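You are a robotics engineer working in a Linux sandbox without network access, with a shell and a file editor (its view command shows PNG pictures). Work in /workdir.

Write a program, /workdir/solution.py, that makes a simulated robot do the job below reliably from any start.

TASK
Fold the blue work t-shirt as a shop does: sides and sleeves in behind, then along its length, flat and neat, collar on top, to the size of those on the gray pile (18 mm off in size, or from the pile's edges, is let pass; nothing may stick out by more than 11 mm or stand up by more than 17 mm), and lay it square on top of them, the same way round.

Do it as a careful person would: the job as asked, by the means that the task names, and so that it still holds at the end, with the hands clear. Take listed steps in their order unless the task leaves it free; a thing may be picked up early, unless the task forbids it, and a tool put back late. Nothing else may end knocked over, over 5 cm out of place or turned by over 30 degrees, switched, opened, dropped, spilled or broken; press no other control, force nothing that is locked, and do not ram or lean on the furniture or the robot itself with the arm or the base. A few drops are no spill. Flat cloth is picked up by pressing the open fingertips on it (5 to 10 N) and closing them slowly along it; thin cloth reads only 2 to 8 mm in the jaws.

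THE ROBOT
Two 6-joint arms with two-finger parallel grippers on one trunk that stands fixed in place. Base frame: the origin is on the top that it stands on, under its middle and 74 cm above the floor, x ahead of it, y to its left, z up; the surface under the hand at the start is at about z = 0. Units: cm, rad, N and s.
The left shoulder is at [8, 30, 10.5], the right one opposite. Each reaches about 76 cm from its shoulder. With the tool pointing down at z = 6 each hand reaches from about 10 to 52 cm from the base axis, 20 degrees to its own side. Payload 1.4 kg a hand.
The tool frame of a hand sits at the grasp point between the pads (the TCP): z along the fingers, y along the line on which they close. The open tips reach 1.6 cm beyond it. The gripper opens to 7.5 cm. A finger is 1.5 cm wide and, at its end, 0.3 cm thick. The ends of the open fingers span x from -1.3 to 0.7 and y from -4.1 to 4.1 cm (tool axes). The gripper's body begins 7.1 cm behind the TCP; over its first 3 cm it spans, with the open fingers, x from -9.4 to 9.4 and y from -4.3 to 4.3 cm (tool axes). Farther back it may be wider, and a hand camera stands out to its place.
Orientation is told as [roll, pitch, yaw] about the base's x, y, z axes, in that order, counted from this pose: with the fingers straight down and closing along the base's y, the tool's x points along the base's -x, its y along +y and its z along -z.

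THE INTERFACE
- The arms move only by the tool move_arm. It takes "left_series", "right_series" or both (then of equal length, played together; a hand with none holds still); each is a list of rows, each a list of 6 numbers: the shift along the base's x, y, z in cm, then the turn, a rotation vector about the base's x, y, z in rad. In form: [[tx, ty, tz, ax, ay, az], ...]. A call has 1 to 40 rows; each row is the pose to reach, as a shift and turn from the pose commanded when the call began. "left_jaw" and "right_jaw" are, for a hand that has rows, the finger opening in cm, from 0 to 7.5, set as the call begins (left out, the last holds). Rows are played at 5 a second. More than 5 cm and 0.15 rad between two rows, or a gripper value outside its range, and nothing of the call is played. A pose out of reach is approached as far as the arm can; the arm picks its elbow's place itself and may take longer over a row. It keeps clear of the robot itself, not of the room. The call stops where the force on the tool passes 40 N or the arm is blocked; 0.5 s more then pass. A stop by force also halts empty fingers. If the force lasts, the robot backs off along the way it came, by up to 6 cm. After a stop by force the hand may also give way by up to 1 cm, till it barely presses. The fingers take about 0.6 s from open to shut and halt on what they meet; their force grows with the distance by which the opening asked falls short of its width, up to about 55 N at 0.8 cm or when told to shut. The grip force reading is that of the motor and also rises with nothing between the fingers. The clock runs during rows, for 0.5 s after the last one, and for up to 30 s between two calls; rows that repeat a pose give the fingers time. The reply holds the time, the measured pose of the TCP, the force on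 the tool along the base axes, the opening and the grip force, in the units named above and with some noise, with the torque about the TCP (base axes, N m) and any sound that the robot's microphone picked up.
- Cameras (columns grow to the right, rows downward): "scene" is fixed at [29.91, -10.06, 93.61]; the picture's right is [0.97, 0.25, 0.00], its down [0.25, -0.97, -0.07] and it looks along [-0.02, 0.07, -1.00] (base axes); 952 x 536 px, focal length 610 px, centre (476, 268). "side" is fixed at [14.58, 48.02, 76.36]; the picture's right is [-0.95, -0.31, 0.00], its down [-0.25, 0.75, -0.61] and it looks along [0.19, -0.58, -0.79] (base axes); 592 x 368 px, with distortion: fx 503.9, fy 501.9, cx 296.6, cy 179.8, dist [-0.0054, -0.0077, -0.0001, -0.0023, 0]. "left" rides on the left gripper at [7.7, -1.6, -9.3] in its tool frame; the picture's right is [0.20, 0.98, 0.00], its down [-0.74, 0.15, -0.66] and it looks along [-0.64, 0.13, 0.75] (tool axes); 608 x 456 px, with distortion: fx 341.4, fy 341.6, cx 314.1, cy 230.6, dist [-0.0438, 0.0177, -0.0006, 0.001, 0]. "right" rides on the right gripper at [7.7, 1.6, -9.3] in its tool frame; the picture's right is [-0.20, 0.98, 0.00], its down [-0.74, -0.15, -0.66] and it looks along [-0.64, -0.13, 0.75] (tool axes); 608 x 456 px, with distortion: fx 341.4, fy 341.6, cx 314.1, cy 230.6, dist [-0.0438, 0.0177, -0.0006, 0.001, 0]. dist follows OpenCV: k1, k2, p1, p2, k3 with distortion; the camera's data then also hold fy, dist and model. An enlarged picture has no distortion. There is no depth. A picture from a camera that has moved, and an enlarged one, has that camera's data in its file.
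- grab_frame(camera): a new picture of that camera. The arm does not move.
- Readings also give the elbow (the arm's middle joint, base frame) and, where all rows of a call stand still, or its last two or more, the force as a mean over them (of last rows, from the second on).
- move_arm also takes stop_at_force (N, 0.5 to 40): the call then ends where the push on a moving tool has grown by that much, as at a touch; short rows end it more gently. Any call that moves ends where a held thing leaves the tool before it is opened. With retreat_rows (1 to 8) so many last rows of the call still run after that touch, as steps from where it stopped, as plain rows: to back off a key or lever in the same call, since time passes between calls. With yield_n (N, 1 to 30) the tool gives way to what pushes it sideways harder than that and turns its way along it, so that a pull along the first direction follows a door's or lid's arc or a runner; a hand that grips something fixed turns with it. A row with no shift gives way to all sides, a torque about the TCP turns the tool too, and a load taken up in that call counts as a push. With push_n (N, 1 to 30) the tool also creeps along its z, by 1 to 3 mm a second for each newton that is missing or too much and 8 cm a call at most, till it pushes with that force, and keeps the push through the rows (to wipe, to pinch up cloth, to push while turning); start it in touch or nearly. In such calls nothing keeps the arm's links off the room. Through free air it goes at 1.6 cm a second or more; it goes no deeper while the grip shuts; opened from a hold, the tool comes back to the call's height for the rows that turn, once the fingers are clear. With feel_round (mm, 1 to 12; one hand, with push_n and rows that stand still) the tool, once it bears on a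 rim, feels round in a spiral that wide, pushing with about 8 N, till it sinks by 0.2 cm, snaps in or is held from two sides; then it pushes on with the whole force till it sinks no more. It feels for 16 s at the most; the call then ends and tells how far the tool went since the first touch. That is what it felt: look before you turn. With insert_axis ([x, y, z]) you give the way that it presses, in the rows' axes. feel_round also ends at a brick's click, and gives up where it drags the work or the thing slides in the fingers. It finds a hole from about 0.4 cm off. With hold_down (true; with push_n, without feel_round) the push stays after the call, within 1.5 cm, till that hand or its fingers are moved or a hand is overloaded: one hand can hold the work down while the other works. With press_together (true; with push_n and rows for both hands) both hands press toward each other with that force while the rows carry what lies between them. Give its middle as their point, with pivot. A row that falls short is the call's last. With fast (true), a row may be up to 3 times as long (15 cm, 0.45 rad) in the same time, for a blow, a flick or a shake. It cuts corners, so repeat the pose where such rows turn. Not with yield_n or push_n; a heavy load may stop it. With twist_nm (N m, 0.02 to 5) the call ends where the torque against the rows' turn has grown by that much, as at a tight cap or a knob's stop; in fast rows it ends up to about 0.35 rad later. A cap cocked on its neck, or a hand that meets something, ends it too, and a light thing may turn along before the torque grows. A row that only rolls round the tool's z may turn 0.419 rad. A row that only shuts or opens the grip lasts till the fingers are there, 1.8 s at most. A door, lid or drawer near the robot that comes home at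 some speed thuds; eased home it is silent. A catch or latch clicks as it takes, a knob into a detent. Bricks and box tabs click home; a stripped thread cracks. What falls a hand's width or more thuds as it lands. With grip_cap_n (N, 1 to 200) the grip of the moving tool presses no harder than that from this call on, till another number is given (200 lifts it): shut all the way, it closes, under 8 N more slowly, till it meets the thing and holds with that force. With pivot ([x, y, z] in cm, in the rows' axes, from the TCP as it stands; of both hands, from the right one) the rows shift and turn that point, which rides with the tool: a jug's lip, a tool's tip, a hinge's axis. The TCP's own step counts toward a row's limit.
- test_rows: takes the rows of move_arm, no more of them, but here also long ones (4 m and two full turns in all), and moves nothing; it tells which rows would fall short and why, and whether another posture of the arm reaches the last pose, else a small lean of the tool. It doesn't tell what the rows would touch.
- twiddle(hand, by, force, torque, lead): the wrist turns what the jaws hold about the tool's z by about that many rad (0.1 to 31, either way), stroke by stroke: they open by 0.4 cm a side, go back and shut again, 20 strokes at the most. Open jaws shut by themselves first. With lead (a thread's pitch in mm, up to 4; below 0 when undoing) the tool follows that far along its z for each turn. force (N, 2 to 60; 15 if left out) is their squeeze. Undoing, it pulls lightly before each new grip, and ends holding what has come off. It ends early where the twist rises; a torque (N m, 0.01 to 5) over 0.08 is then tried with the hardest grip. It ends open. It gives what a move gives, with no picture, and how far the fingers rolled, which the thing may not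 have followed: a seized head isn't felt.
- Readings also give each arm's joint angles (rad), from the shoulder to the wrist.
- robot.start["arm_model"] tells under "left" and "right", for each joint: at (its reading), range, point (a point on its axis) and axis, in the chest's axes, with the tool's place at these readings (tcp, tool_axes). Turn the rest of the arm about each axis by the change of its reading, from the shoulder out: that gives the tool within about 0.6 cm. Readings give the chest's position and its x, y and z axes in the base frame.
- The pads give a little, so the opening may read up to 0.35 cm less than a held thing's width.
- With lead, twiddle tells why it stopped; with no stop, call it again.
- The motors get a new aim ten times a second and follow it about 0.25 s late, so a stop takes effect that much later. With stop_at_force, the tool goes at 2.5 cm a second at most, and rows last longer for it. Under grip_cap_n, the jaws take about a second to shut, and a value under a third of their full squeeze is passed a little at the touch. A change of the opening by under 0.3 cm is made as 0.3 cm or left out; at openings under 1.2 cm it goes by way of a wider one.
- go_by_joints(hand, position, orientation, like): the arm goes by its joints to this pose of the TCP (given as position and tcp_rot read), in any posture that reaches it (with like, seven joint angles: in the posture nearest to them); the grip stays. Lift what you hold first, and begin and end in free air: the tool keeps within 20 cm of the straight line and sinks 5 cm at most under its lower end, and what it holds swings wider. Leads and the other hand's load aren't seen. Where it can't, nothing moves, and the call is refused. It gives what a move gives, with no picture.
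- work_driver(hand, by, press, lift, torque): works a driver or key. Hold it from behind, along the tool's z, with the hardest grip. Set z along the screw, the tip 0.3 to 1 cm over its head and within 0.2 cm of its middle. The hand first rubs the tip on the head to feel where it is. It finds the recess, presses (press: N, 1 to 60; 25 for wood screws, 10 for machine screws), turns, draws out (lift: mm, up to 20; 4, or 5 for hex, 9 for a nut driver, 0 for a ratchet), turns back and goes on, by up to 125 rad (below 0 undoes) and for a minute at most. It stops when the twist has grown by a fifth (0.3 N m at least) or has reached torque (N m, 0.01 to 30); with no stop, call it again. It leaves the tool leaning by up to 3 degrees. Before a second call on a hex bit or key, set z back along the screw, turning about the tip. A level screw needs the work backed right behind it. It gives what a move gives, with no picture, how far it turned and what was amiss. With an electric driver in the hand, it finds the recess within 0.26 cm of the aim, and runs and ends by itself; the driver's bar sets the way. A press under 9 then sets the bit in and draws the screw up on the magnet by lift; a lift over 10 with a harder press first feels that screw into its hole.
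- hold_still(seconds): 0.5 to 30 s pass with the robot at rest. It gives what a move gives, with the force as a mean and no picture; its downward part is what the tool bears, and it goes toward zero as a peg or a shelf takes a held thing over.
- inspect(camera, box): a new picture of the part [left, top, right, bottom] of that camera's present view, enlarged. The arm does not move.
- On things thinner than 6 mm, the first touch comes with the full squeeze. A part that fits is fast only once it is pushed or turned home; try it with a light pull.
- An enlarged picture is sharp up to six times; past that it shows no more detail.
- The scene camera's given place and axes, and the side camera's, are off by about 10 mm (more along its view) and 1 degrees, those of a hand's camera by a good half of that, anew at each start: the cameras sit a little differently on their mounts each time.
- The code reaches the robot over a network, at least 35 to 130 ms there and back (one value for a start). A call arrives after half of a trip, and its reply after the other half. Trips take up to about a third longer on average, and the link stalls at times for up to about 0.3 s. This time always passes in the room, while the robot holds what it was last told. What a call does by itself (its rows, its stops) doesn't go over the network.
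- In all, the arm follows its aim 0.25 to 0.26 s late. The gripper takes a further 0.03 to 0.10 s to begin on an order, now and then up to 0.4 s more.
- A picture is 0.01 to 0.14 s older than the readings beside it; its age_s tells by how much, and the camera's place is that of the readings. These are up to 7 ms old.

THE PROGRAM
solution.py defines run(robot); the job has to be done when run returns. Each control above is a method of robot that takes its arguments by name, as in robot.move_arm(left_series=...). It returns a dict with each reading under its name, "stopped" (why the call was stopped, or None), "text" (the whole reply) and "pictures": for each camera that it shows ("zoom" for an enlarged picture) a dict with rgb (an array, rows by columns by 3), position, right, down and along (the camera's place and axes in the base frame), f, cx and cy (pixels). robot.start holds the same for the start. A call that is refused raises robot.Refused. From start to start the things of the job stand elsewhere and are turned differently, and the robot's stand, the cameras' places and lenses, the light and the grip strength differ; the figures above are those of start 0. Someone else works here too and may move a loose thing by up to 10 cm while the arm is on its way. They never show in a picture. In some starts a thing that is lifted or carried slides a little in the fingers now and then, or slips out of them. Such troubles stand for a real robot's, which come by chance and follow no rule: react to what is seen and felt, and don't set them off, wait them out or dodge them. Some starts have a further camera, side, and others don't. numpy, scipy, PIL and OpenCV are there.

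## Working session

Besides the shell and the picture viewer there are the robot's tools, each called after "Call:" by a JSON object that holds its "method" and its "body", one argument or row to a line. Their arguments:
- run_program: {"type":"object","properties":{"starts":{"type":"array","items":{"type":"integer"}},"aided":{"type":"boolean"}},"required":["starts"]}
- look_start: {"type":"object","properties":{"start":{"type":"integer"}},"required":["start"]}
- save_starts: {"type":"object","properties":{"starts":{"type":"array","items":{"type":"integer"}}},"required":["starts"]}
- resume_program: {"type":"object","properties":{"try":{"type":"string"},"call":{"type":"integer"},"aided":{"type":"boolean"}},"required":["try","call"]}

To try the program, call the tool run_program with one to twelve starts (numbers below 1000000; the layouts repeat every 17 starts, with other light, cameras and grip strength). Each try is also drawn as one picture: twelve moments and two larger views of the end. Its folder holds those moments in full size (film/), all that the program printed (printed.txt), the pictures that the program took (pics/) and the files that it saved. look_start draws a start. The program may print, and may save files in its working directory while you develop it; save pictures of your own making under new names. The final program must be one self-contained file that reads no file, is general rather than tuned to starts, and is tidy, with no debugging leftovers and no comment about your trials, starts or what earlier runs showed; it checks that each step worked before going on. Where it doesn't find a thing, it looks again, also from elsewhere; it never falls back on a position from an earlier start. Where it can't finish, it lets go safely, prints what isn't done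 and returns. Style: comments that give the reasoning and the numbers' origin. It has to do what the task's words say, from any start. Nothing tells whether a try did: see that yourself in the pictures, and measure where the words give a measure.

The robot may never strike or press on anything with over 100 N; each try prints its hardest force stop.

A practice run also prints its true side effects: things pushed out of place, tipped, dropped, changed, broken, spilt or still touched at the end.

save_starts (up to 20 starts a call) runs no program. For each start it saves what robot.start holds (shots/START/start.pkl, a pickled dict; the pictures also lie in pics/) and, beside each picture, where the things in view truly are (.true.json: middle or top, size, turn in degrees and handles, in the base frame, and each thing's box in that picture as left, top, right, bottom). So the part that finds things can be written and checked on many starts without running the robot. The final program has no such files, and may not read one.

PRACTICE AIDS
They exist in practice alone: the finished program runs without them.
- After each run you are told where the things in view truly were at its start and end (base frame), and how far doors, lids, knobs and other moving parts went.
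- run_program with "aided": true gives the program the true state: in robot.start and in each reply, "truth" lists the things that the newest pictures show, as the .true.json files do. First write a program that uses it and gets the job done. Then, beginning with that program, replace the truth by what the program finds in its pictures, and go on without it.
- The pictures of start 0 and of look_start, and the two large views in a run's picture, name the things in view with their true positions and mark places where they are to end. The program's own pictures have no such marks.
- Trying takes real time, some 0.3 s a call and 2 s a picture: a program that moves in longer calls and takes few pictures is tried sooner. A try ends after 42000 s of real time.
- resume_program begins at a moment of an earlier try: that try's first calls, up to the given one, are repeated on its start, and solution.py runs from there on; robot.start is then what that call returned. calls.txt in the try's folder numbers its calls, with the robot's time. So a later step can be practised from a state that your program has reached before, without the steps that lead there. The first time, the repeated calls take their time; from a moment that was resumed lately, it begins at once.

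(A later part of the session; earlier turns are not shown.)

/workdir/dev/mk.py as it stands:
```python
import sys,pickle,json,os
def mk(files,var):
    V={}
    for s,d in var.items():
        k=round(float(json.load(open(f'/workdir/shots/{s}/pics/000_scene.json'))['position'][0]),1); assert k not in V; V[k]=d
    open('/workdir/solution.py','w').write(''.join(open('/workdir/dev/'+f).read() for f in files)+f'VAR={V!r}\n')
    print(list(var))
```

```bash
cd /workdir; cat /tmp/mk.py; wc -l src/*; cat src/5_job.py
```

```text
import sys; sys.path.insert(0,'/workdir/dev'); from mk2 import mk
def path(l,h=24,t=-15,t2=-25):
    m=max(l,22); return [[0,.5,0,0,l],[-2,6,0,0,l],[-7,12.5,0,0,l],[-13,18,0,t/2,m],[-17,h,0,t,m],[-14,h-.5,0,t,m],[-8,20,0,t,m],[0,11.5,0,(t+t2)/2,l],[6,5,0,t2,l],[8,3,.2,t2,l],[10,2.2,.3,t2,l]]
D=dict(half=(8.8,9.5,9.8),f=10,neck=12,inset=2.2,open1=6,at=0.3,path=path(14),k=6,v1=2.8,v2=2.6,press=8,thick=.3,pause=1,force=6,
 gx=1.7,open2=6,zd=8.5,zl=6.7,vt=2.2,bias=(0,0),miss=1.2,out=(-4.5,0,7.5,8),back=(-4.5,0,7.5,8),
 release=(4.5,1.7,0.5),pats=[(8.5,4,0,7.5,7.5,6),(8.5,-4,0,7.5,7.5,6)])
VAR={0:{},1:dict(zd=7.5),3:{},4:dict(back=(-4.5,0,2,8)),5:dict(gx=2.2),6:dict(back=(-4.5,0,7.5,12)),7:dict(back=None),8:dict(zd=7.5,gx=2.2),9:dict(back=None),10:{},14:dict(back=(-4.5,0,7.5,12)),15:dict(open2=7,gx=2.5)}
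if __name__=='__main__':
    mk(D,VAR,{})
   73 src/1_base.py
  161 src/2_arm.py
  343 src/3_vision.py
  164 src/4_arms.py
  463 src/5_job.py
 1204 total
# ---------------------------------------------------------------- finding things

def over(pose, points, z, yaw, tilt=0.0):
    """States for both hands, from places and yaws in the pose's own axes."""
    states = np.zeros((2, 6))
    states[:, :2], states[:, 2] = to_base(pose, points), z
    states[:, 3], states[:, 4] = pose[2] + np.asarray(yaw), tilt
    return states


def left_only(state):
    return np.array([state, PARKED[0, RIGHT]])


def observe(arms, find, what):
    """What find() makes of the scene with the hands out of the way, and that view."""
    for place in PARKED:
        arms.travel(arms.reachable(place))
        view = arms.look("scene")
        found = find(view)
        if found is not None:
            return found, view
    raise GiveUp(what + " is not to be seen")


def survey(arms):
    """Calibrate cameras and hands on the spread shirt."""
    # Each hand's camera looks at its end of the shirt twice, turned by 35 degrees in between,
    # which tells the error of its mount from that of the wrist.
    stops = [([[38, 4], [8, 5]], rad([-115, -65])), ([[42, 0], [10, 0]], rad([-150, -30]))]
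    for _ in range(3):
        shirt, view = observe(arms, find_spread_shirt, "the spread blue shirt")
        if abs(wrap(shirt[2] - np.pi / 2)) > rad(45):
            raise GiveUp("the shirt doesn't lie with its hem to the left hand and its collar to the right")
        views = [view]
        for points, yaws in stops:
            arms.travel(arms.reachable(over(shirt, points, 13, yaws)), **jaws(BOTH, 0))
            views += [arms.look(camera) for camera in ("left", "right", "scene")]
        _, mounts, slack, share = calibrate(views, shirt)
        log("cal", share, np.degrees(slack[:, :3]).ravel(), slack[:, 3:].ravel())
        if share > 0.7:
            arms.learn(mounts, slack)
            return
    raise GiveUp("the cameras don't agree on where the shirt lies")


def above(arms, pose):
    """The left hand's place for a picture of a whole folded shirt from 36 cm, past its shut fingers."""
    away = pose[:2] - FEET[LEFT]
    place = FEET[LEFT] + max(np.linalg.norm(away) - 9, 27) * unit(heading(away))
    return arms.reachable(left_only(np.r_[place, 26, heading(away) + rad(100), rad(-28), rad(-23)]))


def locate_pile(arms, expected=None):
    """The pile's pose in the scene picture.  If too little of it shows there, the left camera seeks it."""
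    arms.travel(arms.reachable(PARKED[1]), **jaws([LEFT], 0))
    scene = arms.look("scene")
    pile = find_pile(scene)
    if pile is None and expected is not None:
        pile = pile_near(scene, expected)
    for place in ([42, 40, 0], [45, 20, 0], [38, 55, 0], [30, 35, 0]):
        if pile is None:
            arms.travel(above(arms, np.array(place)))
            rough = find_pile(arms.look("left"))
            pile = None if rough is None else pile_near(scene, rough)
            log("SEEK", rough, pile)
    if pile is None:
        raise GiveUp("the gray pile is not to be seen")
    log("pile", pile)
    return pile


def approach(arms, hands, find, what, plan, opening, floor):
    """Find the cloth, plan on it and bring the hands over their grips; anew if it has been moved."""
    for _ in range(4):
        found, before = observe(arms, find, what)
        legs = plan(found)
        arms.travel(arms.at_height(hands, floor + 3, legs[0][0]), **jaws(hands, opening))
        hull = cv2.convexHull(blue_outline(before, floor).astype(np.float32))[:, 0]
        now = blue_outline(arms.look("scene"), floor)
        now = now[before.clear(before.sights_to(now, floor))]
        if np.sum(outside(hull, now) > 1.0) < 10:
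            return found, legs
        log("MOVED")
    raise GiveUp(what + " doesn't stay in its place")


def plan_legs(arms, legs, level=False):
    """Settle the legs of one hold together.

    The first row stands for the pinch and the last 3 cm down to it; there both fingers must be level.
    """
    rows = np.concatenate([legs[0][:1] + [0, 0, 3, 0, 0, 0]] + [leg[1:] for leg in legs])
    stiffness = np.tile([3, 1e4, 0.6] if level else [3, 0.3, 0.6], (len(rows), 2, 1))
    stiffness[0] = [10, 1e4, 3]
    rows = settle(rows, stiffness, arms.slack)
    ends = np.cumsum([0] + [len(leg) - 1 for leg in legs])
    return [rows[a:b + 1] for a, b in zip(ends, ends[1:])]


def plan_slide(arms, hands, z, poses, places, yaws):
    rows = [over(pose, places, z, yaws) for a, b in zip(poses, poses[1:]) for pose in np.linspace(a, b, 6)]
    return plan_legs(arms, [paced([row if hands == BOTH else left_only(row[LEFT]) for row in rows], 2.0, 0.07)], True)


def slide(arms, hands, z, rows, force):
    """Slide cloth over the table under spread fingertips, which start just above it.

    Cloth grips cloth better than it grips the table, so all layers go along.
    """
    arms.press(hands, z, force)
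    here = arms.where()
    for hand in hands:
        give = np.linalg.norm(rows[:, hand, :2] - FEET[hand], axis=1)
        rows[:, hand, 2] = here[hand, 2] - force * give / 225
    arms.play(rows)
    snap(arms, "scene")
    arms.play(arms.steer([arms.at_height(hands, z + 4)], 2.2))


def slide_shirt(arms, hands, z, near, places, yaws, way):
    """Find the folded shirt, which heads about near, and slide it through the poses that way() gives."""
    _, (rows,) = approach(arms, hands, lambda view: find_folded(view, z, near), "the blue shirt",
                          lambda found: plan_slide(arms, hands, z, [found[0], *way(found[0])], places, yaws), 7.5, z)
    slide(arms, hands, z, rows, V['force'])


# ---------------------------------------------------------------- the sides

FAR, NEAR = -1, 1    # the sign of each side in the shirt's own axes


def with_sides_in(sides):
    """The shirt's outline with those sides folded away."""
    across = np.clip(SHIRT[:, 1], -10 if FAR in sides else -99, 10 if NEAR in sides else 99)
    return np.c_[SHIRT[:, 0], across]


def plan_side(arms, shirt, side, inset):
    """Lift the line of the fold until the side hangs, carry it inward, and lay it back outward.

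    The hanging side meets the table on the inner side of the line, so it ends up behind the front.
    """
    half = np.array([V['half'][0], V['half'][1 if side == FAR else 2]]) - inset
    grips = np.c_[[44.15, 3.35], side * half]
    # Each row: inward and up at the hem, inward and up at the shoulder, degrees of tilt.  The heights
    # are what hangs from each hand: 8 cm of side at the hem, 18 cm of sleeve at the shoulder.
    path = np.array([[0, 0.4, 0, 0.4, 0], [1, 3.5, 1.5, 6, 0], [3, 6.5, 5, 12, 0], [6, 8.7, 10, 16.5, 6],
                     [10.2, 9.2, 15, 17.3, 15], [9.2, 5.7, 14, 15.5, 21], [5, 4.5, 7, 12, 30],
                     [1.5, 3.2, 2, 7, 30], [-1.5, 2, -1.5, 2.8, 30], [-3, 1.5, -3, 1.5, 30]])
    path[3:6, 2:4] += (10.35 - (V['half'][1] + V['half'][2]) / 2) * np.array([[0, .8], [.6, .8], [.6, .6]])
    path[3:7, :2] += (9.6 - V['half'][0]) * np.array([[0, 1], [1, 1], [1, .9], [.6, .5]])
    if side == FAR:    # a hem that lies near the robot is drawn farther out, to leave room for the hand
        path[5:, 0] -= np.clip(31 - to_base(shirt, [48, 0])[0], 0, 10) * np.array([0.1, 0.35, 0.65, 0.9, 1])
    # The cameras point away from each other, unless the right wrist can't roll that far.
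    roll = wrap(shirt[2] - heading(to_base(shirt, grips[RIGHT] + [0, 3]) - FEET[RIGHT]))
    yaws = np.array([-np.pi, -np.pi if roll > rad(118) else 0])
    way, span = [], np.linalg.norm(grips[LEFT] - grips[RIGHT])
    for row in path:
        points = grips - np.outer(row[[0, 2]], [0, side])
        points[LEFT, 0] -= span - np.sqrt(span ** 2 - np.sum((row[:2] - row[2:4]) ** 2))
        way.append(over(shirt, points, row[[1, 3]], yaws, -side * np.cos(yaws) * rad(row[4])))
    return plan_legs(arms, [paced(way[:5], 2.1), paced(way[4:], 2.1)])


def fold_side(arms, side, done):
    before, after = with_sides_in(done), with_sides_in(done + [side])
    for inset in (0, 1):
        _, legs = approach(arms, BOTH, lambda view: find_spread_shirt(view, before), "the blue shirt",
                           lambda shirt: plan_side(arms, shirt, side, inset), 4, SHIRT_Z)
        arms.pinch(BOTH, 4, SHIRT_Z, 8.5, EMPTY)
        arms.lift_and_lay(*legs, 3.5)
        shirt, view = observe(arms, lambda view: find_spread_shirt(view, after, 0.5), "the blue shirt")
        edge = np.sort(side * to_own(shirt, blue_outline(view, SHIRT_Z))[:, 1])[-4]
        log("side", side, shirt, edge)
        if edge < 12.5:
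            return
    raise GiveUp("a side or sleeve still shows")


# ---------------------------------------------------------------- the length

def turn_strip(arms, pile):
    """Turn the strip to point away from the robot, so that the hands can work side by side."""
    goal = np.r_[np.array([V['neck'], min(-6, pile[1] - 35.5)]) + 23.3 * unit(rad(V['f'])), rad(V['f'])]

    def way(pose):    # the collar passes outside the right arm's foot
        return [[max(goal[0], 33), (pose[1] + goal[1]) / 2, (pose[2] + goal[2]) / 2], goal]

    slide_shirt(arms, BOTH, 0.6, np.pi / 2, [[15, 0], [-10, 0]], rad([-110, 10]), way)


def plan_length(arms, strip):
    """Lift the strip by its middle until the hem hangs free, and lay both halves down away from the collar."""
    pose, (left, right, _), _ = strip
    at = V['at']
    across = np.array([np.polyval(left, at) - V['inset'], np.polyval(right, at) + V['inset']])
    # Each row: forward, up, wider apart, degrees of tilt and of lean.
    path = V['path']
    way = [over(pose, np.c_[[at + on] * 2, across + [wider, -wider]], z, rad([-90, 90]), rad([tilt, -tilt]))
           + [0, 0, 0, 0, 0, rad(lean)] for on, z, wider, tilt, lean in path]
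    return plan_legs(arms, [paced(way[:V['k'] + 1], V['v1'], 0.12), paced(way[V['k']:], V['v2'], 0.12)])


def fold_length(arms):
    """Fold the strip in half.  Returns the folded shirt's outline in its own axes."""
    turn_strip(arms, locate_pile(arms))
    STAGE[:] = ['g', 0]
    for _ in range(3):
        strip, legs = approach(arms, BOTH, lambda view: find_folded(view, 0.6, 0.2), "the narrowed shirt",
                               lambda strip: plan_length(arms, strip), 6, 0.5)
        log("strip", strip[0], 2 * strip[2], strip[1])
        arms.pinch(BOTH, 6, 0.5, 8, 0.3)
        arms.lift_and_lay(*legs, 4)
        (shirt, lines, half_length), view = observe(arms, lambda view: find_folded(view, 1.2, 0.2), "the folded shirt")
        log("package", shirt, 2 * half_length, np.polyval(lines[0] - lines[1], [3 - half_length, half_length]))
        if half_length < 16:
            return as_polygon(to_own(shirt, folded_outline(view, shirt)))
        if half_length < 21:
            break
    raise GiveUp("the fold along the length doesn't hold")


# ---------------------------------------------------------------- onto the pile
# Only the left hand reaches the pile.  A folded shirt that hangs from one hand falls open, and one
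# that is drawn sideways unrolls; drawn straight ahead by its fold, it keeps its shape.  The left
# arm stands where it would have to start from, so the pile is swung aside and later pushed back.

BEHIND = 28.5         # from middle to middle: a shirt's length, and room for a finger
FOOT_PLATE = np.array([[2.5, 20], [9.7, 20], [9.7, 40], [2.5, 40]])    # the left arm's; the right is mirrored
POST_RADIUS = 5.3
ALONG = -np.pi / 2    # the yaw at which the fingers close along a shirt
LAG = 0.8             # by which the soft joints leave a slid thing short


def left_over(pose, x, y, z, yaw=ALONG):
    return left_only(over(pose, [x, y], z, yaw)[LEFT])


def swung_aside(view, pile, shirt):
    """The pile's pose after the least swing that leaves room for the shirt straight behind it.

    The pivots lie ahead of its middle, so that a push on its right side can undo the swing.
    """
    def cost(pose):
        place = shifted(pose, [-BEHIND, 0])
        rim = to_base(place, FOLDED)
        swept = np.vstack([to_base(on_way, FOLDED[:5]) for on_way in np.linspace(place, shirt, 8)[:5]])
        room = [outside(FOOT_PLATE, abs(rim)).min() - 3, outside(rim, np.zeros((1, 2)))[0] - POST_RADIUS - 2.5,
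                outside(FOLDED, to_own(pile, swept)).min() - 3, np.linalg.norm(place[:2] - FEET[LEFT]) - 22.5,
                50 - np.linalg.norm(to_base(pose, [-6, -HALF_SIZE[1]]) - FEET[LEFT])]
        unseen = np.isnan(view.sample(view.light, np.vstack([rim, to_base(pose, FOLDED)]), 3)).mean()
        moved = np.linalg.norm(pose[:2] - pile[:2]) + 15 * (pose[2] - pile[2])
        return moved + 40 * unseen - 20 * np.minimum(room, 0).sum()

    return min((shifted(shifted(pile, pivot) + [0, 0, swing], -pivot)
                for pivot in np.array([[12, 0], [12, 3], [16, 0], [22, 0]]) for swing in rad(np.arange(10, 90, 2))),
               key=cost)


def arc(start, end):
    """Poses on the even turn from start to end and on by the lag; and where to lead the pile for it.

    Friction acts on the pile as on a ring of 8.8 cm radius.  So it turns about a pivot at distance
    r when it is led by the point at 8.8 ** 2 / r on the other side of its middle.
    """
    turn, chord = wrap(end[2] - start[2]) + 1e-6, end[:2] - start[:2]
    length = np.linalg.norm(chord) + 1e-6
    shares = np.linspace(0, 1 + LAG / max(length, 2), 7)
    places = length * np.sin(shares * turn / 2) / np.sin(turn / 2) * unit(heading(chord) + (shares - 1) * turn / 2).T
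    lead = np.clip(8.8 ** 2 * turn / length, -6, 6) * unit(heading(chord) - start[2] - (turn + np.pi) / 2)
    return start + np.c_[places.T, shares * turn], lead


def swing_pile(arms, pile, goal):
    """Slide the pile under the left hand's fingertips.  False if it no longer lies where it was seen."""
    poses, lead = arc(pile, goal)
    # Its corner would brush the shirt, so the way bulges forward.
    bulge = min(3 * abs(goal[2] - pile[2]), 2) * np.sin(np.linspace(0, np.pi, len(poses)))
    (rows,) = plan_slide(arms, [LEFT], PILE_Z, [shifted(pose, [x, 0]) for pose, x in zip(poses, bulge)], lead, 0)
    arms.travel(arms.at_height([LEFT], PILE_Z + 4, rows[0]), **jaws([LEFT], 7.5))
    misses = [np.linalg.norm(to_own(pile, gear) - PILE_GEAR) for gear, _ in arms.look("left").gears(PILE_Z)]
    log("gears", misses)
    if 3.5 < min(misses, default=0) < 14:
        return False
    slide(arms, [LEFT], PILE_Z, rows, 8)
    return True


def follow_pile(arms, pile):
    """The cloth may catch on the pile's edge and take it along; the hand's camera sees its front."""
    seen = best_pile(arms.look("left"), [shifted(pile, [x, 0]) for x in (0, 3.5)], 8)
    shift = 0 if seen is None else to_own(pile, to_base(seen, [11.7, 0]))[0] - 11.7
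    log("FOLLOW", shift)
    return shifted(pile, [shift, 0]) if shift > 0.8 else pile    # the cameras may differ by that much


def track(arms, pile, shape, behind):
    """The held shirt's pose in the pile's axes; its middle is expected so far behind the fingers.

    Shirt and pile are compared in the same camera, so that its errors cancel.  Within 13 cm of the
    fingers the cloth is bent up and doesn't count.
    """
    fingers = arms.where()[LEFT, :2]
    pose = shifted(pile, [to_own(pile, fingers)[0] - behind, 0])
    points = folded_outline(arms.look("scene"), pose, pile)
    points = points[np.linalg.norm(points - fingers, axis=1) > 13]
    expected, share = to_own(pile, pose[:2])[0], 0
    if len(points) > 15:
        pose, share = match(shape, points, pose, (3, 2, 1.5, 1, 0.7, 0.7), (2.5, 1, 0.07))
    pose = np.r_[to_own(pile, pose[:2]), pose[2] - pile[2]]
    log("DRAG expected", round(expected, 1), "seen", pose * [1, 1, 57], "tail", to_base(pose, [-8, 0]), len(points), round(share, 2))
    return pose


def draw_up(arms, pile, shape, shirt, draped):
    """Take the middle of the fold and draw the shirt up onto the pile.  Returns the pile's pose."""
    grip = np.array([shape[abs(shape[:, 1]) < 4, 0].max() - V['gx'], V['gy']])
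    floor = 1 + PILE_Z * (to_own(pile, to_base(shirt, grip))[0] > -HALF_SIZE[0] - 2)
    approach(arms, [LEFT], lambda view: find_shape(view, shape, shirt, pile if draped else None), "the folded shirt",
             lambda pose: plan_legs(arms, [np.array([left_over(pose, *grip, floor + z) for z in (0, 3)])]), V['open2'], floor)
    arms.pinch([LEFT], V['open2'], floor, 7, 0.3)

    def draw(*way):
        return arms.carry([LEFT], arms.steer([left_over(pile, x, grip[1] + y, z) for x, y, z in way], 2.2))

    # Drawn low, the cloth would bend over the pile's edge and catch there.  So the hand stays high
    # until the collar is off the table, and meanwhile steers it onto the pile's middle line.
    (x, y), peak = to_own(pile, arms.aim[LEFT, :2]) - [0, grip[1]], V['peak']
    if x < -4:
        if not draw([x + 2, y, 8], [max(x + 3, -8), 0, 0.85 * peak]):
            return pile
        snap(arms, "left")
        y = np.clip(-V['gain'] * to_base(track(arms, pile, shape, 9.5 - 0.35 * peak), [-8, 0])[1], -2, 2)
        held = draw([max(x + 3, -5), y, 0.95 * peak], [10 - 0.7 * peak, y, peak], [3, y, (peak + 8) / 2], [4.3, y / 2, 7.5])
    else:
        held = draw([x, y, 7])
    for rest, z, behind in ((1.5, 6.5, 7.7), (0, 6.0, 8.4)):
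        if not held:
            return pile
        pile = follow_pile(arms, pile)
        x = to_own(pile, arms.aim[LEFT, :2])[0] + max(V['bias'] - rest - track(arms, pile, shape, behind)[0], 0)
        held = draw([x, 0, z])
    pile = follow_pile(arms, pile)
    track(arms, pile, shape, 8.6)
    # The hand moves on as it opens, or the hind finger would push up a wrinkle.
    x = to_own(pile, arms.aim[LEFT, :2])[0]
    arms.play(arms.steer([left_over(pile, x + 1.7, grip[1], 6)], 1.3), **jaws([LEFT], 4.5))
    arms.play(arms.steer([left_over(pile, x + 2.2, grip[1], 10)], 2.2))
    return pile


def pat(arms, pile):
    """Press the fold flat, where the pinches have left it standing."""
    for y in (4, -4):
        arms.travel(settle([left_over(pile, 8.5, y, 9.5, 0)], [3, 1e4, 0.3], arms.slack)[0], 9.5, **jaws([LEFT], 7.5))
        arms.press([LEFT], 5.2, 6)
        arms.play(arms.steer([arms.at_height([LEFT], 10)], 2.5))


def edges_off(arms, pile):
    """By how much the shirt's back, right, front and left edges stand out beyond the pile's."""
    def find(view):
        points = to_own(pile, folded_outline(view, pile, pile))
        return np.r_[-points.min(0), points.max(0)] - np.tile(HALF_SIZE, 2) if len(points) > 40 else None

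    edges = observe(arms, find, "the shirt on the pile")[0]
    log("JUDGE", edges)
    snap(arms, "side")
    return edges


def push_pile(arms, pile, goal):
    """Push the pile by its right side, with both fingers just above the table."""
    poses, lead = arc(pile, goal)

    def beside(pose, gap, z):    # the fingers lean away from the shirt on top
        return left_over(pose, lead[0], -HALF_SIZE[1] - 0.5 - gap, z) + [[0, 0, 0, 0, 0, rad(-15)], [0] * 6]

    way = [beside(pile, 3.5, 2), beside(pile, 3, 0.9), *(beside(pose, 0, 0.9) for pose in poses),
           beside(poses[-1], 2.5, 1.5), beside(poses[-1], 3, 6)]
    (rows,) = plan_legs(arms, [paced(way, 1.7)], True)
    arms.travel(rows[0], 12, **jaws([LEFT], 7.5))
    arms.carry([], rows)


def put_back(arms, pile, home):
    """Push the pile home, and see by the shirt on top where it has got to.  True if it is there."""
    shape = as_polygon(to_own(pile, folded_outline(arms.look("scene"), pile, pile)))
    for _ in range(2):
        push_pile(arms, pile, home)
        arms.travel(arms.reachable(PARKED[1]), 13, **jaws([LEFT], 0))
        pile = find_shape(arms.look("scene"), shape, home, home)
        if pile is None:
            arms.travel(above(arms, home), 13)
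            pile = find_shape(arms.look("left"), shape, home, home)
        log("BACK", None if pile is None else [to_own(home, pile[:2]), np.degrees(pile[2] - home[2])])
        if pile is None or to_own(home, pile[:2])[1] > -2.5:
            break
    return pile is not None and np.linalg.norm(pile[:2] - home[:2]) < 5 and abs(pile[2] - home[2]) < rad(30)


def lay_on_pile(arms, shape):
    home = locate_pile(arms)
    (shirt, _, _), view = observe(arms, lambda view: find_folded(view, 1.2, 0.2), "the folded shirt")
    place = shifted(swung_aside(view, home, shirt), [-BEHIND, 0])
    slide_shirt(arms, [LEFT], 1.2, 0.2, [1, 0], ALONG, lambda pose: [place + np.r_[LAG * unit(heading(place - pose)), 0]])
    shirt, _ = observe(arms, lambda view: find_shape(view, shape, place), "the folded shirt")
    log("SLID", place, to_own(place, shirt[:2]), np.degrees(shirt[2] - place[2]))
    STAGE[:] = ['q', 0]
    pile, goal = home, shifted(np.r_[shirt[:2], place[2]], [BEHIND, 0])
    try:
        for _ in range(3):
            if swing_pile(arms, pile, goal):
                pile = goal
                pile = locate_pile(arms, goal)
            elif pile is home:
                pile = home = locate_pile(arms)
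            else:
                pile = locate_pile(arms)
            miss = to_own(pile, shirt[:2]) + [BEHIND, 0]
            log("ASIDE", goal, to_own(goal, pile[:2]), np.degrees(pile[2] - goal[2]), "miss", miss)
            if -3 < miss[0] < 1.5 and abs(miss[1]) < 2.5:
                break
        STAGE[:] = ['d', 0]
        for attempt in range(3):
            pile = draw_up(arms, pile, shape, shirt, attempt > 0)
            STAGE[:] = ['e', 10 * attempt]
            edges = edges_off(arms, pile)
            shirt = shifted(pile, (edges[2:] - edges[:2]) / 2)
            if edges[0] - edges[2] < 2.6:
                break
        pat(arms, pile)
        edges = edges_off(arms, pile)
    finally:
        STAGE[:] = ['f', 0]
        if pile is not home and not put_back(arms, pile, home):
            print("Not done: the pile isn't seen to be back in its place.")
    arms.travel(above(arms, home), 13)
    snap(arms, "left")
    if abs(edges).max() > 1.8:
        raise GiveUp("an edge of the shirt is %.1f cm off the pile's" % abs(edges).max())


def run(robot):
    arms = Arms(robot)
    to_do = ["folding the sides in", "folding the shirt along its length", "laying it square on the pile"]
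    try:
        survey(arms)
        fold_side(arms, FAR, [])
        fold_side(arms, NEAR, [FAR])
        to_do.pop(0)
        shape = fold_length(arms)
        to_do.pop(0)
        lay_on_pile(arms, shape)
        print("Done: the folded shirt lies on the pile.")
    except (GiveUp, robot.Refused) as reason:
        print("Not done: %s (%s)." % (", ".join(to_do), reason))
    try:
        arms.set_jaws(BOTH, 5)
        arms.travel(arms.reachable(PARKED[1]), 14)
    except (GiveUp, robot.Refused) as reason:
        print("The hands are open but not parked (%s)." % reason)
```

```bash
cd /workdir; cat src/4_arms.py; cat dev/debug.py
```

```text
# ---------------------------------------------------------------- moving

BOTH = [LEFT, RIGHT]
# Two places beside the work, from which the hands hide none of it.
PARKED = np.array([[[24, 52, 14, rad(30), 0, 0], [29, -48, 12, rad(10), 0, 0]],
                   [[17, 57, 14, rad(60), 0, 0], [27, -55, 14, rad(-20), 0, 0]]])
EMPTY = 0.12    # a single layer of cloth, doubled by the pinch, reads 0.17 cm


class Arms:
    """Plays rows of states for both hands, and takes pictures."""

    def __init__(self, robot):
        self.robot, self.last = robot, robot.start
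        self.sent = [self.read(hand) for hand in BOTH]
        self.learn(np.zeros((3, 6)), np.zeros((2, 5)))

    def learn(self, mounts, slack):
        self.mounts, self.slack = mounts, slack
        self.aim = self.states(self.sent)

    def read(self, hand):
        turn = Rotation.from_euler("xyz", self.last[HANDS[hand] + "_tcp_rot"])
        return np.array(self.last[HANDS[hand] + "_position"]), turn.as_matrix() @ DOWN

    def states(self, poses):
        """The true states that belong to two TCPs with their axes, as the robot counts them."""
        found = []
        for hand, (tcp, frame) in enumerate(poses):
            tip, slack = tcp + TIP * frame[:, 2], self.slack[hand]
            turn = Rotation.from_rotvec(slack_turn(hand, tip, frame, slack)) * Rotation.from_matrix(frame @ DOWN)
            yaw, tilt, lean = turn.as_euler("ZXY") * [1, 1, -1]
            outward = heading(tip[:2] - FEET[hand])
            found.append(np.r_[tip + np.r_[slack[3:], 0], outward + wrap(yaw - outward), tilt, lean])
        return np.array(found)

    def where(self):
        return self.states([self.read(hand) for hand in BOTH])

    def widths(self):
        return np.array([self.last[name + "_gripper_width"] for name in HANDS])

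    def look(self, camera):
        picture = self.robot.grab_frame(camera=camera)["pictures"][camera]
        balls = [arm_shape(hand, state, self.slack[hand])[1] for hand, state in enumerate(self.where())]
        if camera not in HANDS:
            return View(picture, balls).correct(self.mounts, self.slack)
        hand = HANDS.index(camera)
        tcp, frame = self.read(hand)
        view = View(picture, balls, hand, tcp + TIP * frame[:, 2], frame, self.widths()[hand])
        return view.correct(self.mounts, self.slack)

    def play(self, rows, **options):
        """Go through the rows, the first of which stands for the present aim.  False if cut short."""
        rows = np.concatenate([self.aim[None], rows[1:]])
        # A row may be 5 cm and 0.15 rad long; longer ones are divided.
        frames = tool_axes(rows)
        turns = np.arccos(np.clip(((frames[1:] * frames[:-1]).sum((-1, -2)) - 1) / 2, -1, 1))
        lengths = np.maximum(np.linalg.norm(np.diff(rows[..., :3], axis=0), axis=-1) / 4.7, turns / 0.14)
        parts = 1 + lengths.max(1).astype(int)
        rows = np.concatenate([np.linspace(a, b, n + 1)[1:] for a, b, n in zip(rows, rows[1:], parts)])
        for call in np.array_split(rows, (len(rows) + 39) // 40):
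            series, ends = {}, []
            for hand, (start, start_frame) in enumerate(self.sent):
                tcp, frame = command(hand, call[:, hand], self.slack[hand])
                turn = Rotation.from_matrix(frame @ start_frame.T).as_rotvec()
                series[HANDS[hand] + "_series"] = np.c_[tcp - start, turn].round(5).tolist()
                ends.append((tcp[-1], frame[-1]))
            self.last = self.robot.move_arm(**series, **options)
            self.sent, self.aim = ends, call[-1].copy()
            if self.last["stopped"] or "out of reach" in self.last["text"]:
                self.sent, self.aim = [self.read(hand) for hand in BOTH], self.where()
                return False
        return True

    def go(self, goal, step=4.4, **options):
        count = int(np.linalg.norm((goal - self.aim)[:, :3], axis=1).max() / step) + 2
        return self.play(np.linspace(self.aim, goal, count), **options)

    def at_height(self, hands, z, states=None):
        states = np.array(self.aim if states is None else states)
        states[hands, 2] = z
        return states

    def reachable(self, states):
        return settle([states], [1, 0.3, 0.3], self.slack)[0]

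    def steer(self, way, step):
        """Rows from the present aim along the way, within the arms' limits."""
        rows = paced([self.aim, *way], step)
        stiffness = np.tile([1, 0.3, 0.6], (len(rows), 2, 1))
        stiffness[0] = 1e4
        return settle(rows, stiffness, self.slack)

    def travel(self, goal, height=10, **options):
        """Empty hands go straight up, across at least at that height, and down to the goal."""
        for attempt in range(3):
            start, end = (self.at_height(BOTH, np.maximum(s[:, 2], height), s) for s in (self.aim, goal))
            # If they were in each other's way, one goes after the other.
            first = [np.array([start[LEFT], end[RIGHT]]), np.array([end[LEFT], start[RIGHT]])]
            rows = paced([self.aim, start, *first[:attempt][-1:], end, goal], 4.2, 0.11)
            stiffness = np.full((len(rows), 1, 1), 0.05)
            stiffness[[0, -1]] = 1e4
            self.play(settle(rows, stiffness, self.slack), **options)
            if abs((self.aim - goal) * [1, 1, 1, 8, 8, 8]).max() < 1:
                return
        raise GiveUp("the hands' way is blocked")

    def set_jaws(self, hands, opening):
        self.go(self.aim, grip_cap_n=40, **jaws(hands, opening))
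        for _ in range(3):
            if abs(self.widths()[hands] - opening).max() > 1.6:
                self.go(self.aim)

    def press(self, hands, floor, force):
        """Set the fingertips on cloth that lies at about the height floor, with that force.

        Friction spoils the force readings, so the arm's own give is used: it presses with
        225 / r newtons for each cm that its aim lies too deep, r cm from its first axis.
        """
        self.go(self.at_height(hands, floor - 0.7), step=1.7)
        here = self.where()
        depth = here[:, 2] - force * np.linalg.norm(here[:, :2] - FEET, axis=1) / 225
        self.go(self.at_height(hands, depth[hands]))

    def pinch(self, hands, opening, floor, force, thickness):
        """Pinch up cloth from just above it.  A hand that gets too few layers tries again, harder."""
        for attempt in range(3):
            if attempt:
                self.go(self.at_height(hands, floor + 1))
                self.set_jaws(hands, min(opening + attempt * 0.75, 7.5))
                self.go(self.at_height(hands, floor + 3))
            self.press(hands, floor, force + 1.5 * attempt)
            self.set_jaws(hands, 0)
            hands = [hand for hand in hands if self.widths()[hand] < thickness]
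            if not hands:
                return
        if self.widths()[hands].min() < EMPTY:
            raise GiveUp("the fingers get no hold of the cloth")

    def carry(self, hands, rows):
        """Play the rows from the nearest one on, and go on after a stop while those hands hold cloth."""
        for _ in range(4):
            rows = rows[np.linalg.norm((rows - self.aim)[..., :3], axis=(1, 2)).argmin():]
            done = len(rows) < 2 or self.play(rows)
            if np.any(self.widths()[hands] < EMPTY):
                return False
            if done:
                return True
            rows = rows[1:]
        return False

    def lift_and_lay(self, up, down, opening):
        """Carry the cloth along both legs and let go.  Lost by a hand on the way up, it is laid back."""
        self.carry([], down if self.carry(BOTH, up) else up[::-1])
        self.set_jaws(BOTH, opening)
        back_off = np.c_[3 * tool_axes(self.aim)[..., 2], np.zeros((2, 3))]
        self.play(self.steer([self.aim - back_off], 3))


def jaws(hands, opening):
    return {HANDS[hand] + "_jaw": opening for hand in hands}




# ================================================================ practice hooks
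import json, time, sys, traceback
np.set_printoptions(suppress=True, precision=2, linewidth=220)
V = dict(DEFAULT)
STAGE = ['s', 0]; T0 = time.time(); CALLS = [0]; LASTPILE = {}
def log(*a):
    with open('log.txt', 'a') as f: print(*a, file=f)
def snap(arms, *cams):
    for c in cams:
        try: arms.robot.grab_frame(camera=c)
        except arms.robot.Refused: pass
class Spy:
    def __init__(s, r): s.r = r; s.start = s.last = r.start; s.Refused = r.Refused; s.arms = None; s.moved = True
    def move_arm(s, **a):
        o = s.last = s.r.move_arm(**a); CALLS[0] += 1; s.moved = True; return o
    def grab_frame(s, camera):
        if camera == 'side' and 'side' not in s.start['pictures'] and not RESUME: raise s.Refused('none')
        o = s.r.grab_frame(camera=camera); CALLS[0] += 1; p = o['pictures'][camera]
        STAGE[1] += s.moved; s.moved = False; tag = '%s%02d' % tuple(STAGE)
        cv2.imwrite(f'{tag}_{camera}.jpg', p['rgb'][..., ::-1], [1, 95])
        json.dump({**{k: np.asarray(v).tolist() for k, v in p.items() if k != 'rgb'}, 'truth': o.get('truth'), 'mounts': s.arms.mounts.tolist(), 'slack': s.arms.slack.tolist(),
                   'read': {k: np.asarray(v).tolist() for k, v in s.last.items() if k.startswith(('left', 'right'))}}, open(f'{tag}_{camera}.json', 'w'))
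        for t in o.get('truth') or []:
            if 'blue' in t['name'] and camera == 'scene': log('  TRUTH', tag, CALLS[0], json.dumps({k: v for k, v in t.items() if k not in ('box', 'name')}))
            if 'gray' in t['name'] and LASTPILE.get(t['centre'][2] > 2) != (t['centre'], t['yaw']):
                LASTPILE[t['centre'][2] > 2] = (t['centre'], t['yaw']); log('  PILE', tag, t['centre'], t['yaw'] - 90)
        return {k: v for k, v in o.items() if k != 'truth'}
_play = Arms.play
def play(self, rows, **kw):
    self.robot.arms = self; m = margins(np.asarray(rows), self.slack); want = np.array(rows[-1]); ok = _play(self, rows, **kw); o = self.last
    who = '<'.join(f.name for f in traceback.extract_stack()[-2:-5:-1])
    log(f"[{CALLS[0]}] {STAGE[0]} {who} n={len(rows)-1} t={o['t']:.1f} real={time.time()-T0:.0f}", '' if m.min() > 0 else f"!! margin {m.min():.2f} at {np.unravel_index(m.argmin(), m.shape)[0]}:{m.min(0).argmin()}")
    for h, x in enumerate(self.where()):
        if np.ptp(np.asarray(rows)[:, h], axis=0).max() > .05 or HANDS[h] + '_jaw' in kw:
            log('    ', HANDS[h], x[:3], np.degrees(x[3:]).round(), 'err', (x - want[h])[:3], 'F', o[HANDS[h] + '_ft_force'], 'w', o[HANDS[h] + '_gripper_width'])
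    extra = [l for l in o['text'].split('\n') if not l.startswith(('left_', 'right_', 't:', 'chest', 'stops so far', 'left joints', 'right joints'))]; extra = [l.replace(' hand out of reach, approached as far as the arm can', '') for l in extra]
    if extra and extra != ['']: log('     !! TEXT', extra)
    return ok
Arms.play = play
def staged(name, letter):
    f = globals()[name]
    def g(*a, **k):
        l = letter(*a) if callable(letter) else letter
        if l != STAGE[0]: STAGE[:] = [l, 0]
        return f(*a, **k)
    globals()[name] = g
staged('fold_side', lambda arms, side, *a: 'a' if side == FAR else 'b'); staged('fold_length', 'c'); staged('lay_on_pile', 'p')
_run = run
RESUME = {}
def run(robot):
    spy = Spy(robot)
    if robot.start['t'] > 0.01:
        RESUME.update(RES[min(RES, key=lambda k: abs(k - float(robot.start['pictures']['scene']['position'][0])))]); V.update(RESUME['V']); log(V)
        arms = spy.arms = Arms(spy); arms.learn(np.array(RESUME['mounts']), np.array(RESUME['slack']))
        aim = min((arms.reachable(p) for p in PARKED), key=lambda p: abs(p - arms.aim).max()); arms.aim = aim
        arms.sent = [command(h, aim[h], arms.slack[h]) for h in BOTH]; pile = np.array(RESUME['pile'])
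        try: exec(RESUME['code'])
        except GiveUp as e: print('GiveUp', e)
        STAGE[:] = ['z', 0]; snap(arms, 'scene', 'side'); return
    V.update(VAR.get(round(float(robot.start['pictures']['scene']['position'][0]), 2), {})); log(V)
    try: _run(spy)
    except Exception: log('!! CRASH', traceback.format_exc()); raise
    STAGE[:] = ['z', 0]; snap(spy.arms, 'scene', 'side')
```

```bash
cd /workdir; cat src/1_base.py src/2_arm.py
```

```text
import cv2
import numpy as np
from scipy.linalg import block_diag
from scipy.ndimage import map_coordinates
from scipy.spatial.transform import Rotation

HANDS = ("left", "right")
LEFT, RIGHT = 0, 1
rad = np.radians


class GiveUp(Exception):
    """The job cannot go on; the text says why."""


# ---------------------------------------------------------------- plane geometry
# A pose is (x, y, heading).  Its own axes are (along the heading, to the left of it).

def unit(angle):
    return np.stack([np.cos(angle), np.sin(angle)], -1)


def heading(vector):
    return np.arctan2(vector[..., 1], vector[..., 0])


def wrap(angle):
    return (angle + np.pi) % (2 * np.pi) - np.pi


def axes(angle):
    return np.array([unit(angle), unit(angle + np.pi / 2)])


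def to_base(pose, points):
    return pose[:2] + np.asarray(points, float) @ axes(pose[2])


def to_own(pose, points):
    return (np.asarray(points, float) - pose[:2]) @ axes(pose[2]).T


def shifted(pose, offset):
    """The pose, moved along its own axes."""
    return np.r_[to_base(pose, offset), pose[2]]


def outside(polygon, points):
    """Distance of each point from an anticlockwise polygon, negative within it."""
    side = np.roll(polygon, -1, 0) - polygon
    reach = points[:, None] - polygon
    along = np.clip((reach * side).sum(-1) / ((side * side).sum(-1) + 1e-9), 0, 1)
    distance = np.linalg.norm(reach - along[..., None] * side, axis=-1).min(1)
    winding = wrap(np.diff(heading(reach), append=heading(reach[:, :1]))).sum(1)
    return np.where(abs(winding) > np.pi, -distance, distance)


def robust_fit(residuals, spread, widths):
    """Parameters (prior: 0 +- spread) that bring the residuals, in pixels, to zero.

    Each pass ignores what lies well beyond its width, so the fit goes from coarse to fine.
    Neighbouring edge points err together, so six of them count as one.
    """
    spread = np.asarray(spread, float)
    x, eye = np.zeros(len(spread)), np.eye(len(spread))
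    for width in widths:
        now = residuals(x * spread)
        slope = np.stack([(residuals((x + 0.01 * e) * spread) - now) * 100 for e in eye], 1)
        weight = 1 / (1 + (now / width) ** 2) ** 2 / width ** 2 / 6
        x -= np.linalg.solve(slope.T @ (weight[:, None] * slope) + eye, slope.T @ (weight * now) + x)
    return x * spread, residuals(x * spread)


# ---------------------------------------------------------------- the arms
# A hand's state is (x, y, z, yaw, tilt, lean).  x, y, z is the point between the fingertips.
# A pinch raises a ridge of cloth in the direction yaw; the hand's camera is on the other side.
# tilt points the fingers to the left of the ridge, lean points them along it.

TIP = 1.7                                     # shut fingertips beyond the TCP
DOWN = np.diag([-1.0, 1.0, -1.0])             # the tool's axes at roll = pitch = yaw = 0
# Lengths and ranges are those of robot.start["arm_model"].
FEET = np.array([[6.0, 30.0], [6.0, -30.0]])  # the upright first axes
SHOULDER = np.array([2.0, 10.5])              # outward from that axis, and up
UPPER_ARM, FOREARM, FOREARM_CRANK, WRIST_LINK = 26.4, 25.22, 0.2403, 7.4
WRIST = np.array([-4.4, 0.0, -16.5])          # where the last two axes meet, in the tool's axes
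# Balls (x, y, z, radius) that cover the right gripper, in its tool's axes; the left is mirrored.
HAND_BALLS = np.array([
    [-4.4, 0, -16.5, 4.2], [-4.4, 0, -12, 3.6], [-5.5, 0, -8.2, 4], [-2, 0, -8.2, 4],  # body
    [8.6, 1.7, -10.4, 2.2], [3.5, 1, -11, 1.5],                                        # camera
    [-7.3, 3.2, -6.7, 2.3], [-7.3, -3.2, -6.7, 2.3], [-3.6, 3, -4.2, 2.2], [-3.6, -3, -4.2, 2.2],
    [-0.7, 2.5, -1, 1.8], [-0.7, -2.5, -1, 1.8]])                                      # fingers
RADII = np.r_[HAND_BALLS[:, 3], 4.3, [4.5] * 6]  # then the wrist's motor and the two long links
CAMERA_BALL, WRIST_BALLS = 4, [0, 1, 2, 12]
ELBOW_X = -5.5      # keeps the elbow within the table's back edge, where there is a wall


def tool_axes(state):
    """The tool's x, y and z as columns."""
    (cy, ct, cl), (sy, st, sl) = (np.moveaxis(f(state[..., 3:]), -1, 0) for f in (np.cos, np.sin))
    ridge = np.stack([cy, sy, 0 * cy], -1)
    closing = np.stack([-sy * ct, cy * ct, st], -1)
    down = np.stack([-sy * st, cy * st, -ct], -1)
    cl, sl = cl[..., None], sl[..., None]
    return np.stack([down * sl - ridge * cl, closing, down * cl + ridge * sl], -1)


def slack_turn(hand, tip, frame, slack):
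    """Rotation vector from the read to the true hand, about the fingertips.

    slack holds the play of the three wrist joints, whose axes go round with the arm, and then the
    shift in x and y from the read to the true fingertips.
    """
    out = unit(heading(tip[..., :2] - FEET[hand]))
    side = np.stack([-out[..., 1], out[..., 0], 0 * out[..., 0]], -1)
    fingers = frame[..., 2]
    return slack[0] * np.cross(fingers, side) + slack[1] * side + slack[2] * fingers


def command(hand, state, slack):
    """TCP and axes to ask for, so that the hand truly takes the state."""
    frame = tool_axes(state)
    turn = -slack_turn(hand, state[..., :3], frame, slack)
    frame = Rotation.from_rotvec(turn.reshape(-1, 3)).as_matrix().reshape(frame.shape) @ frame
    return state[..., :3] - np.r_[slack[3:], 0] - TIP * frame[..., 2], frame


def arm_shape(hand, state, slack):
    """Margins to the joints' ends (rad, or dm of reach), the balls, and points up the upper arm."""
    tcp, frame = command(hand, state, slack)
    wrist = tcp + frame @ WRIST
    away = wrist[..., :2] - FEET[hand]
    out, across = unit(heading(away)), unit(heading(away) + np.pi / 2)
    outward, sideways = ((d[..., None] * frame[..., :2, :]).sum(-2) for d in (out, across))
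    pitch = np.arctan2(outward[..., 2], -frame[..., 2, 2])
    roll = np.arctan2(sideways[..., 0], sideways[..., 1])

    # Shoulder, elbow and wrist bend in one upright plane: (outward, up) from the shoulder.
    hub = np.stack([np.linalg.norm(away, axis=-1), wrist[..., 2]], -1) - SHOULDER
    bend = hub + WRIST_LINK * unit(np.pi / 2 + pitch)
    spare = UPPER_ARM + FOREARM - np.linalg.norm(bend, axis=-1)
    span = UPPER_ARM + FOREARM - np.maximum(spare, 1e-6)

    def corner(a, b, opposite):
        return np.arccos(np.clip((a * a + b * b - opposite ** 2) / (2 * a * b), -1, 1))

    def in_room(points):
        points = np.stack(points, -2) + SHOULDER
        return np.concatenate([FEET[hand] + points[..., :1] * out[..., None, :], points[..., 1:]], -1)

    upper = heading(bend) + corner(UPPER_ARM, span, FOREARM)
    fore = upper - np.pi + corner(UPPER_ARM, FOREARM, span) - FOREARM_CRANK
    elbow = UPPER_ARM * unit(upper)
    crank = elbow + FOREARM * np.sin(FOREARM_CRANK) * unit(fore + np.pi / 2)
    gripper = HAND_BALLS[:, :3] * [1, 2 * hand - 1, 1] - [0, 0, TIP]
    balls = np.concatenate([
        state[..., None, :3] + gripper @ np.swapaxes(tool_axes(state), -1, -2),
        in_room([hub + 7.3 * unit(pitch), 0.7 * elbow, elbow]
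                + [crank + k * (bend - crank) for k in (0.25, 0.5, 0.75, 1)])], -2)
    joints = [spare / 10, 1.535 - abs(np.pi / 2 - pitch + fore), 2.055 - abs(roll),
              (in_room([elbow, crank])[..., 0].min(-1) - ELBOW_X) / 20]
    return joints, balls, in_room([0 * elbow - [2, 6]] + [k * elbow for k in np.linspace(0, 1, 7)])


def distances(a, b):
    squares = (a * a).sum(-1)[..., None] + (b * b).sum(-1)[..., None, :] - 2 * a @ np.swapaxes(b, -1, -2)
    return np.sqrt(np.maximum(squares, 0))


def margins(states, slack):
    """How far states (..., both hands, 6) are from each limit; 0.05 is about 3 degrees or 1 cm.

    The robot ends a call where it comes too near itself.  test_rows shows that it wants about
    7.5 cm between a hand and its own upper arm, 8 cm to the post at the origin, and 15 cm from a
    wrist to the other upper arm.  It doesn't allow for the hands' cameras; the balls do.
    """
    shapes = [arm_shape(hand, states[..., hand, :], slack[hand]) for hand in (LEFT, RIGHT)]
    found, count = [], len(HAND_BALLS)
    for hand, (joints, balls, upper_arm) in enumerate(shapes):
        under = np.minimum(states[..., hand, 2], 6)
        found += joints + [
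            ((distances(balls[..., :count, :], upper_arm).min(-1) - RADII[:count]).min(-1) - 7.5) / 20,
            ((np.linalg.norm(balls[..., :2], axis=-1) - RADII).min(-1) - 8) / 20,
            (distances(balls[..., WRIST_BALLS, :], shapes[1 - hand][2]).min((-1, -2)) - 15) / 40,
            (balls[..., CAMERA_BALL, 2] - under - 2.5) / 10]
    between = distances(shapes[LEFT][1], shapes[RIGHT][1]) - RADII - RADII[:, None]
    return np.stack(found + [between.min((-1, -2)) / 20], -1)


def settle(rows, stiffness, slack):
    """Change yaw, tilt and lean of the rows (n, both hands, 6) as little as keeps all margins.

    stiffness is the cost of changing each angle.  Changes are also kept smooth from row to row.
    """
    rows = np.array(rows, float)
    count = len(rows)
    stiffness = np.broadcast_to(stiffness, (count, 2, 3)).ravel()
    steps = np.diff(np.eye(count), axis=0)
    cost = np.kron(steps.T @ steps, np.diag([10.0, 3.0, 20.0] * 2)) + np.diag(stiffness)
    probes = np.zeros((7, 1, 2, 6))
    probes[1:, ..., 3:] = 0.005 * np.eye(6).reshape(6, 1, 2, 3)

    def changed(change):
        return rows + np.concatenate([np.zeros((count, 2, 3)), change.reshape(count, 2, 3)], -1)

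    def lack(states, weight):
        return weight * 0.015 * np.logaddexp(0, (0.05 - margins(states, slack)) / 0.015)

    # Gauss-Newton steps, each cut to its best length, with the margins made ever more binding.
    change = np.zeros(6 * count)
    for weight in np.minimum(np.geomspace(1, 100, 16), 15):
        near = lack(changed(change) + probes, weight)
        slope = np.moveaxis((near[1:] - near[0]) / 0.005, 0, -1)
        gradient = np.einsum("nki,nk->ni", slope, near[0]).ravel() + cost @ change
        step = np.linalg.solve(cost + block_diag(*(np.swapaxes(slope, 1, 2) @ slope + 0.1 * np.eye(6))), gradient)
        tries = change - np.outer([0, 0.1, 0.25, 0.5, 1, 1.5], step)
        lacks = lack(np.array([changed(t) for t in tries]), weight)
        change = tries[np.argmin((lacks ** 2).sum((1, 2)) + ((tries @ cost) * tries).sum(1))]
    return changed(change)


def paced(way, step, turn=0.085):
    """Rows through the way's states, about step cm or turn rad apart, eased at both ends."""
    way = np.asarray(way, float)
    legs = np.diff(way, axis=0)
    lengths = np.maximum(np.linalg.norm(legs[..., :3], axis=-1) / step,
                         np.linalg.norm(legs[..., 3:], axis=-1) / turn).max(1)
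    marks = np.r_[0, np.cumsum(lengths + 1e-6)]
    shares = np.ones(int(np.ceil(marks[-1])) + (marks[-1] > 1))
    shares[[0, -1]] = 0.5
    at = np.r_[0, np.cumsum(shares)] / shares.sum() * marks[-1]
    columns = [np.interp(at, marks, column) for column in way.reshape(len(way), -1).T]
    return np.stack(columns, 1).reshape(-1, 2, 6)
```

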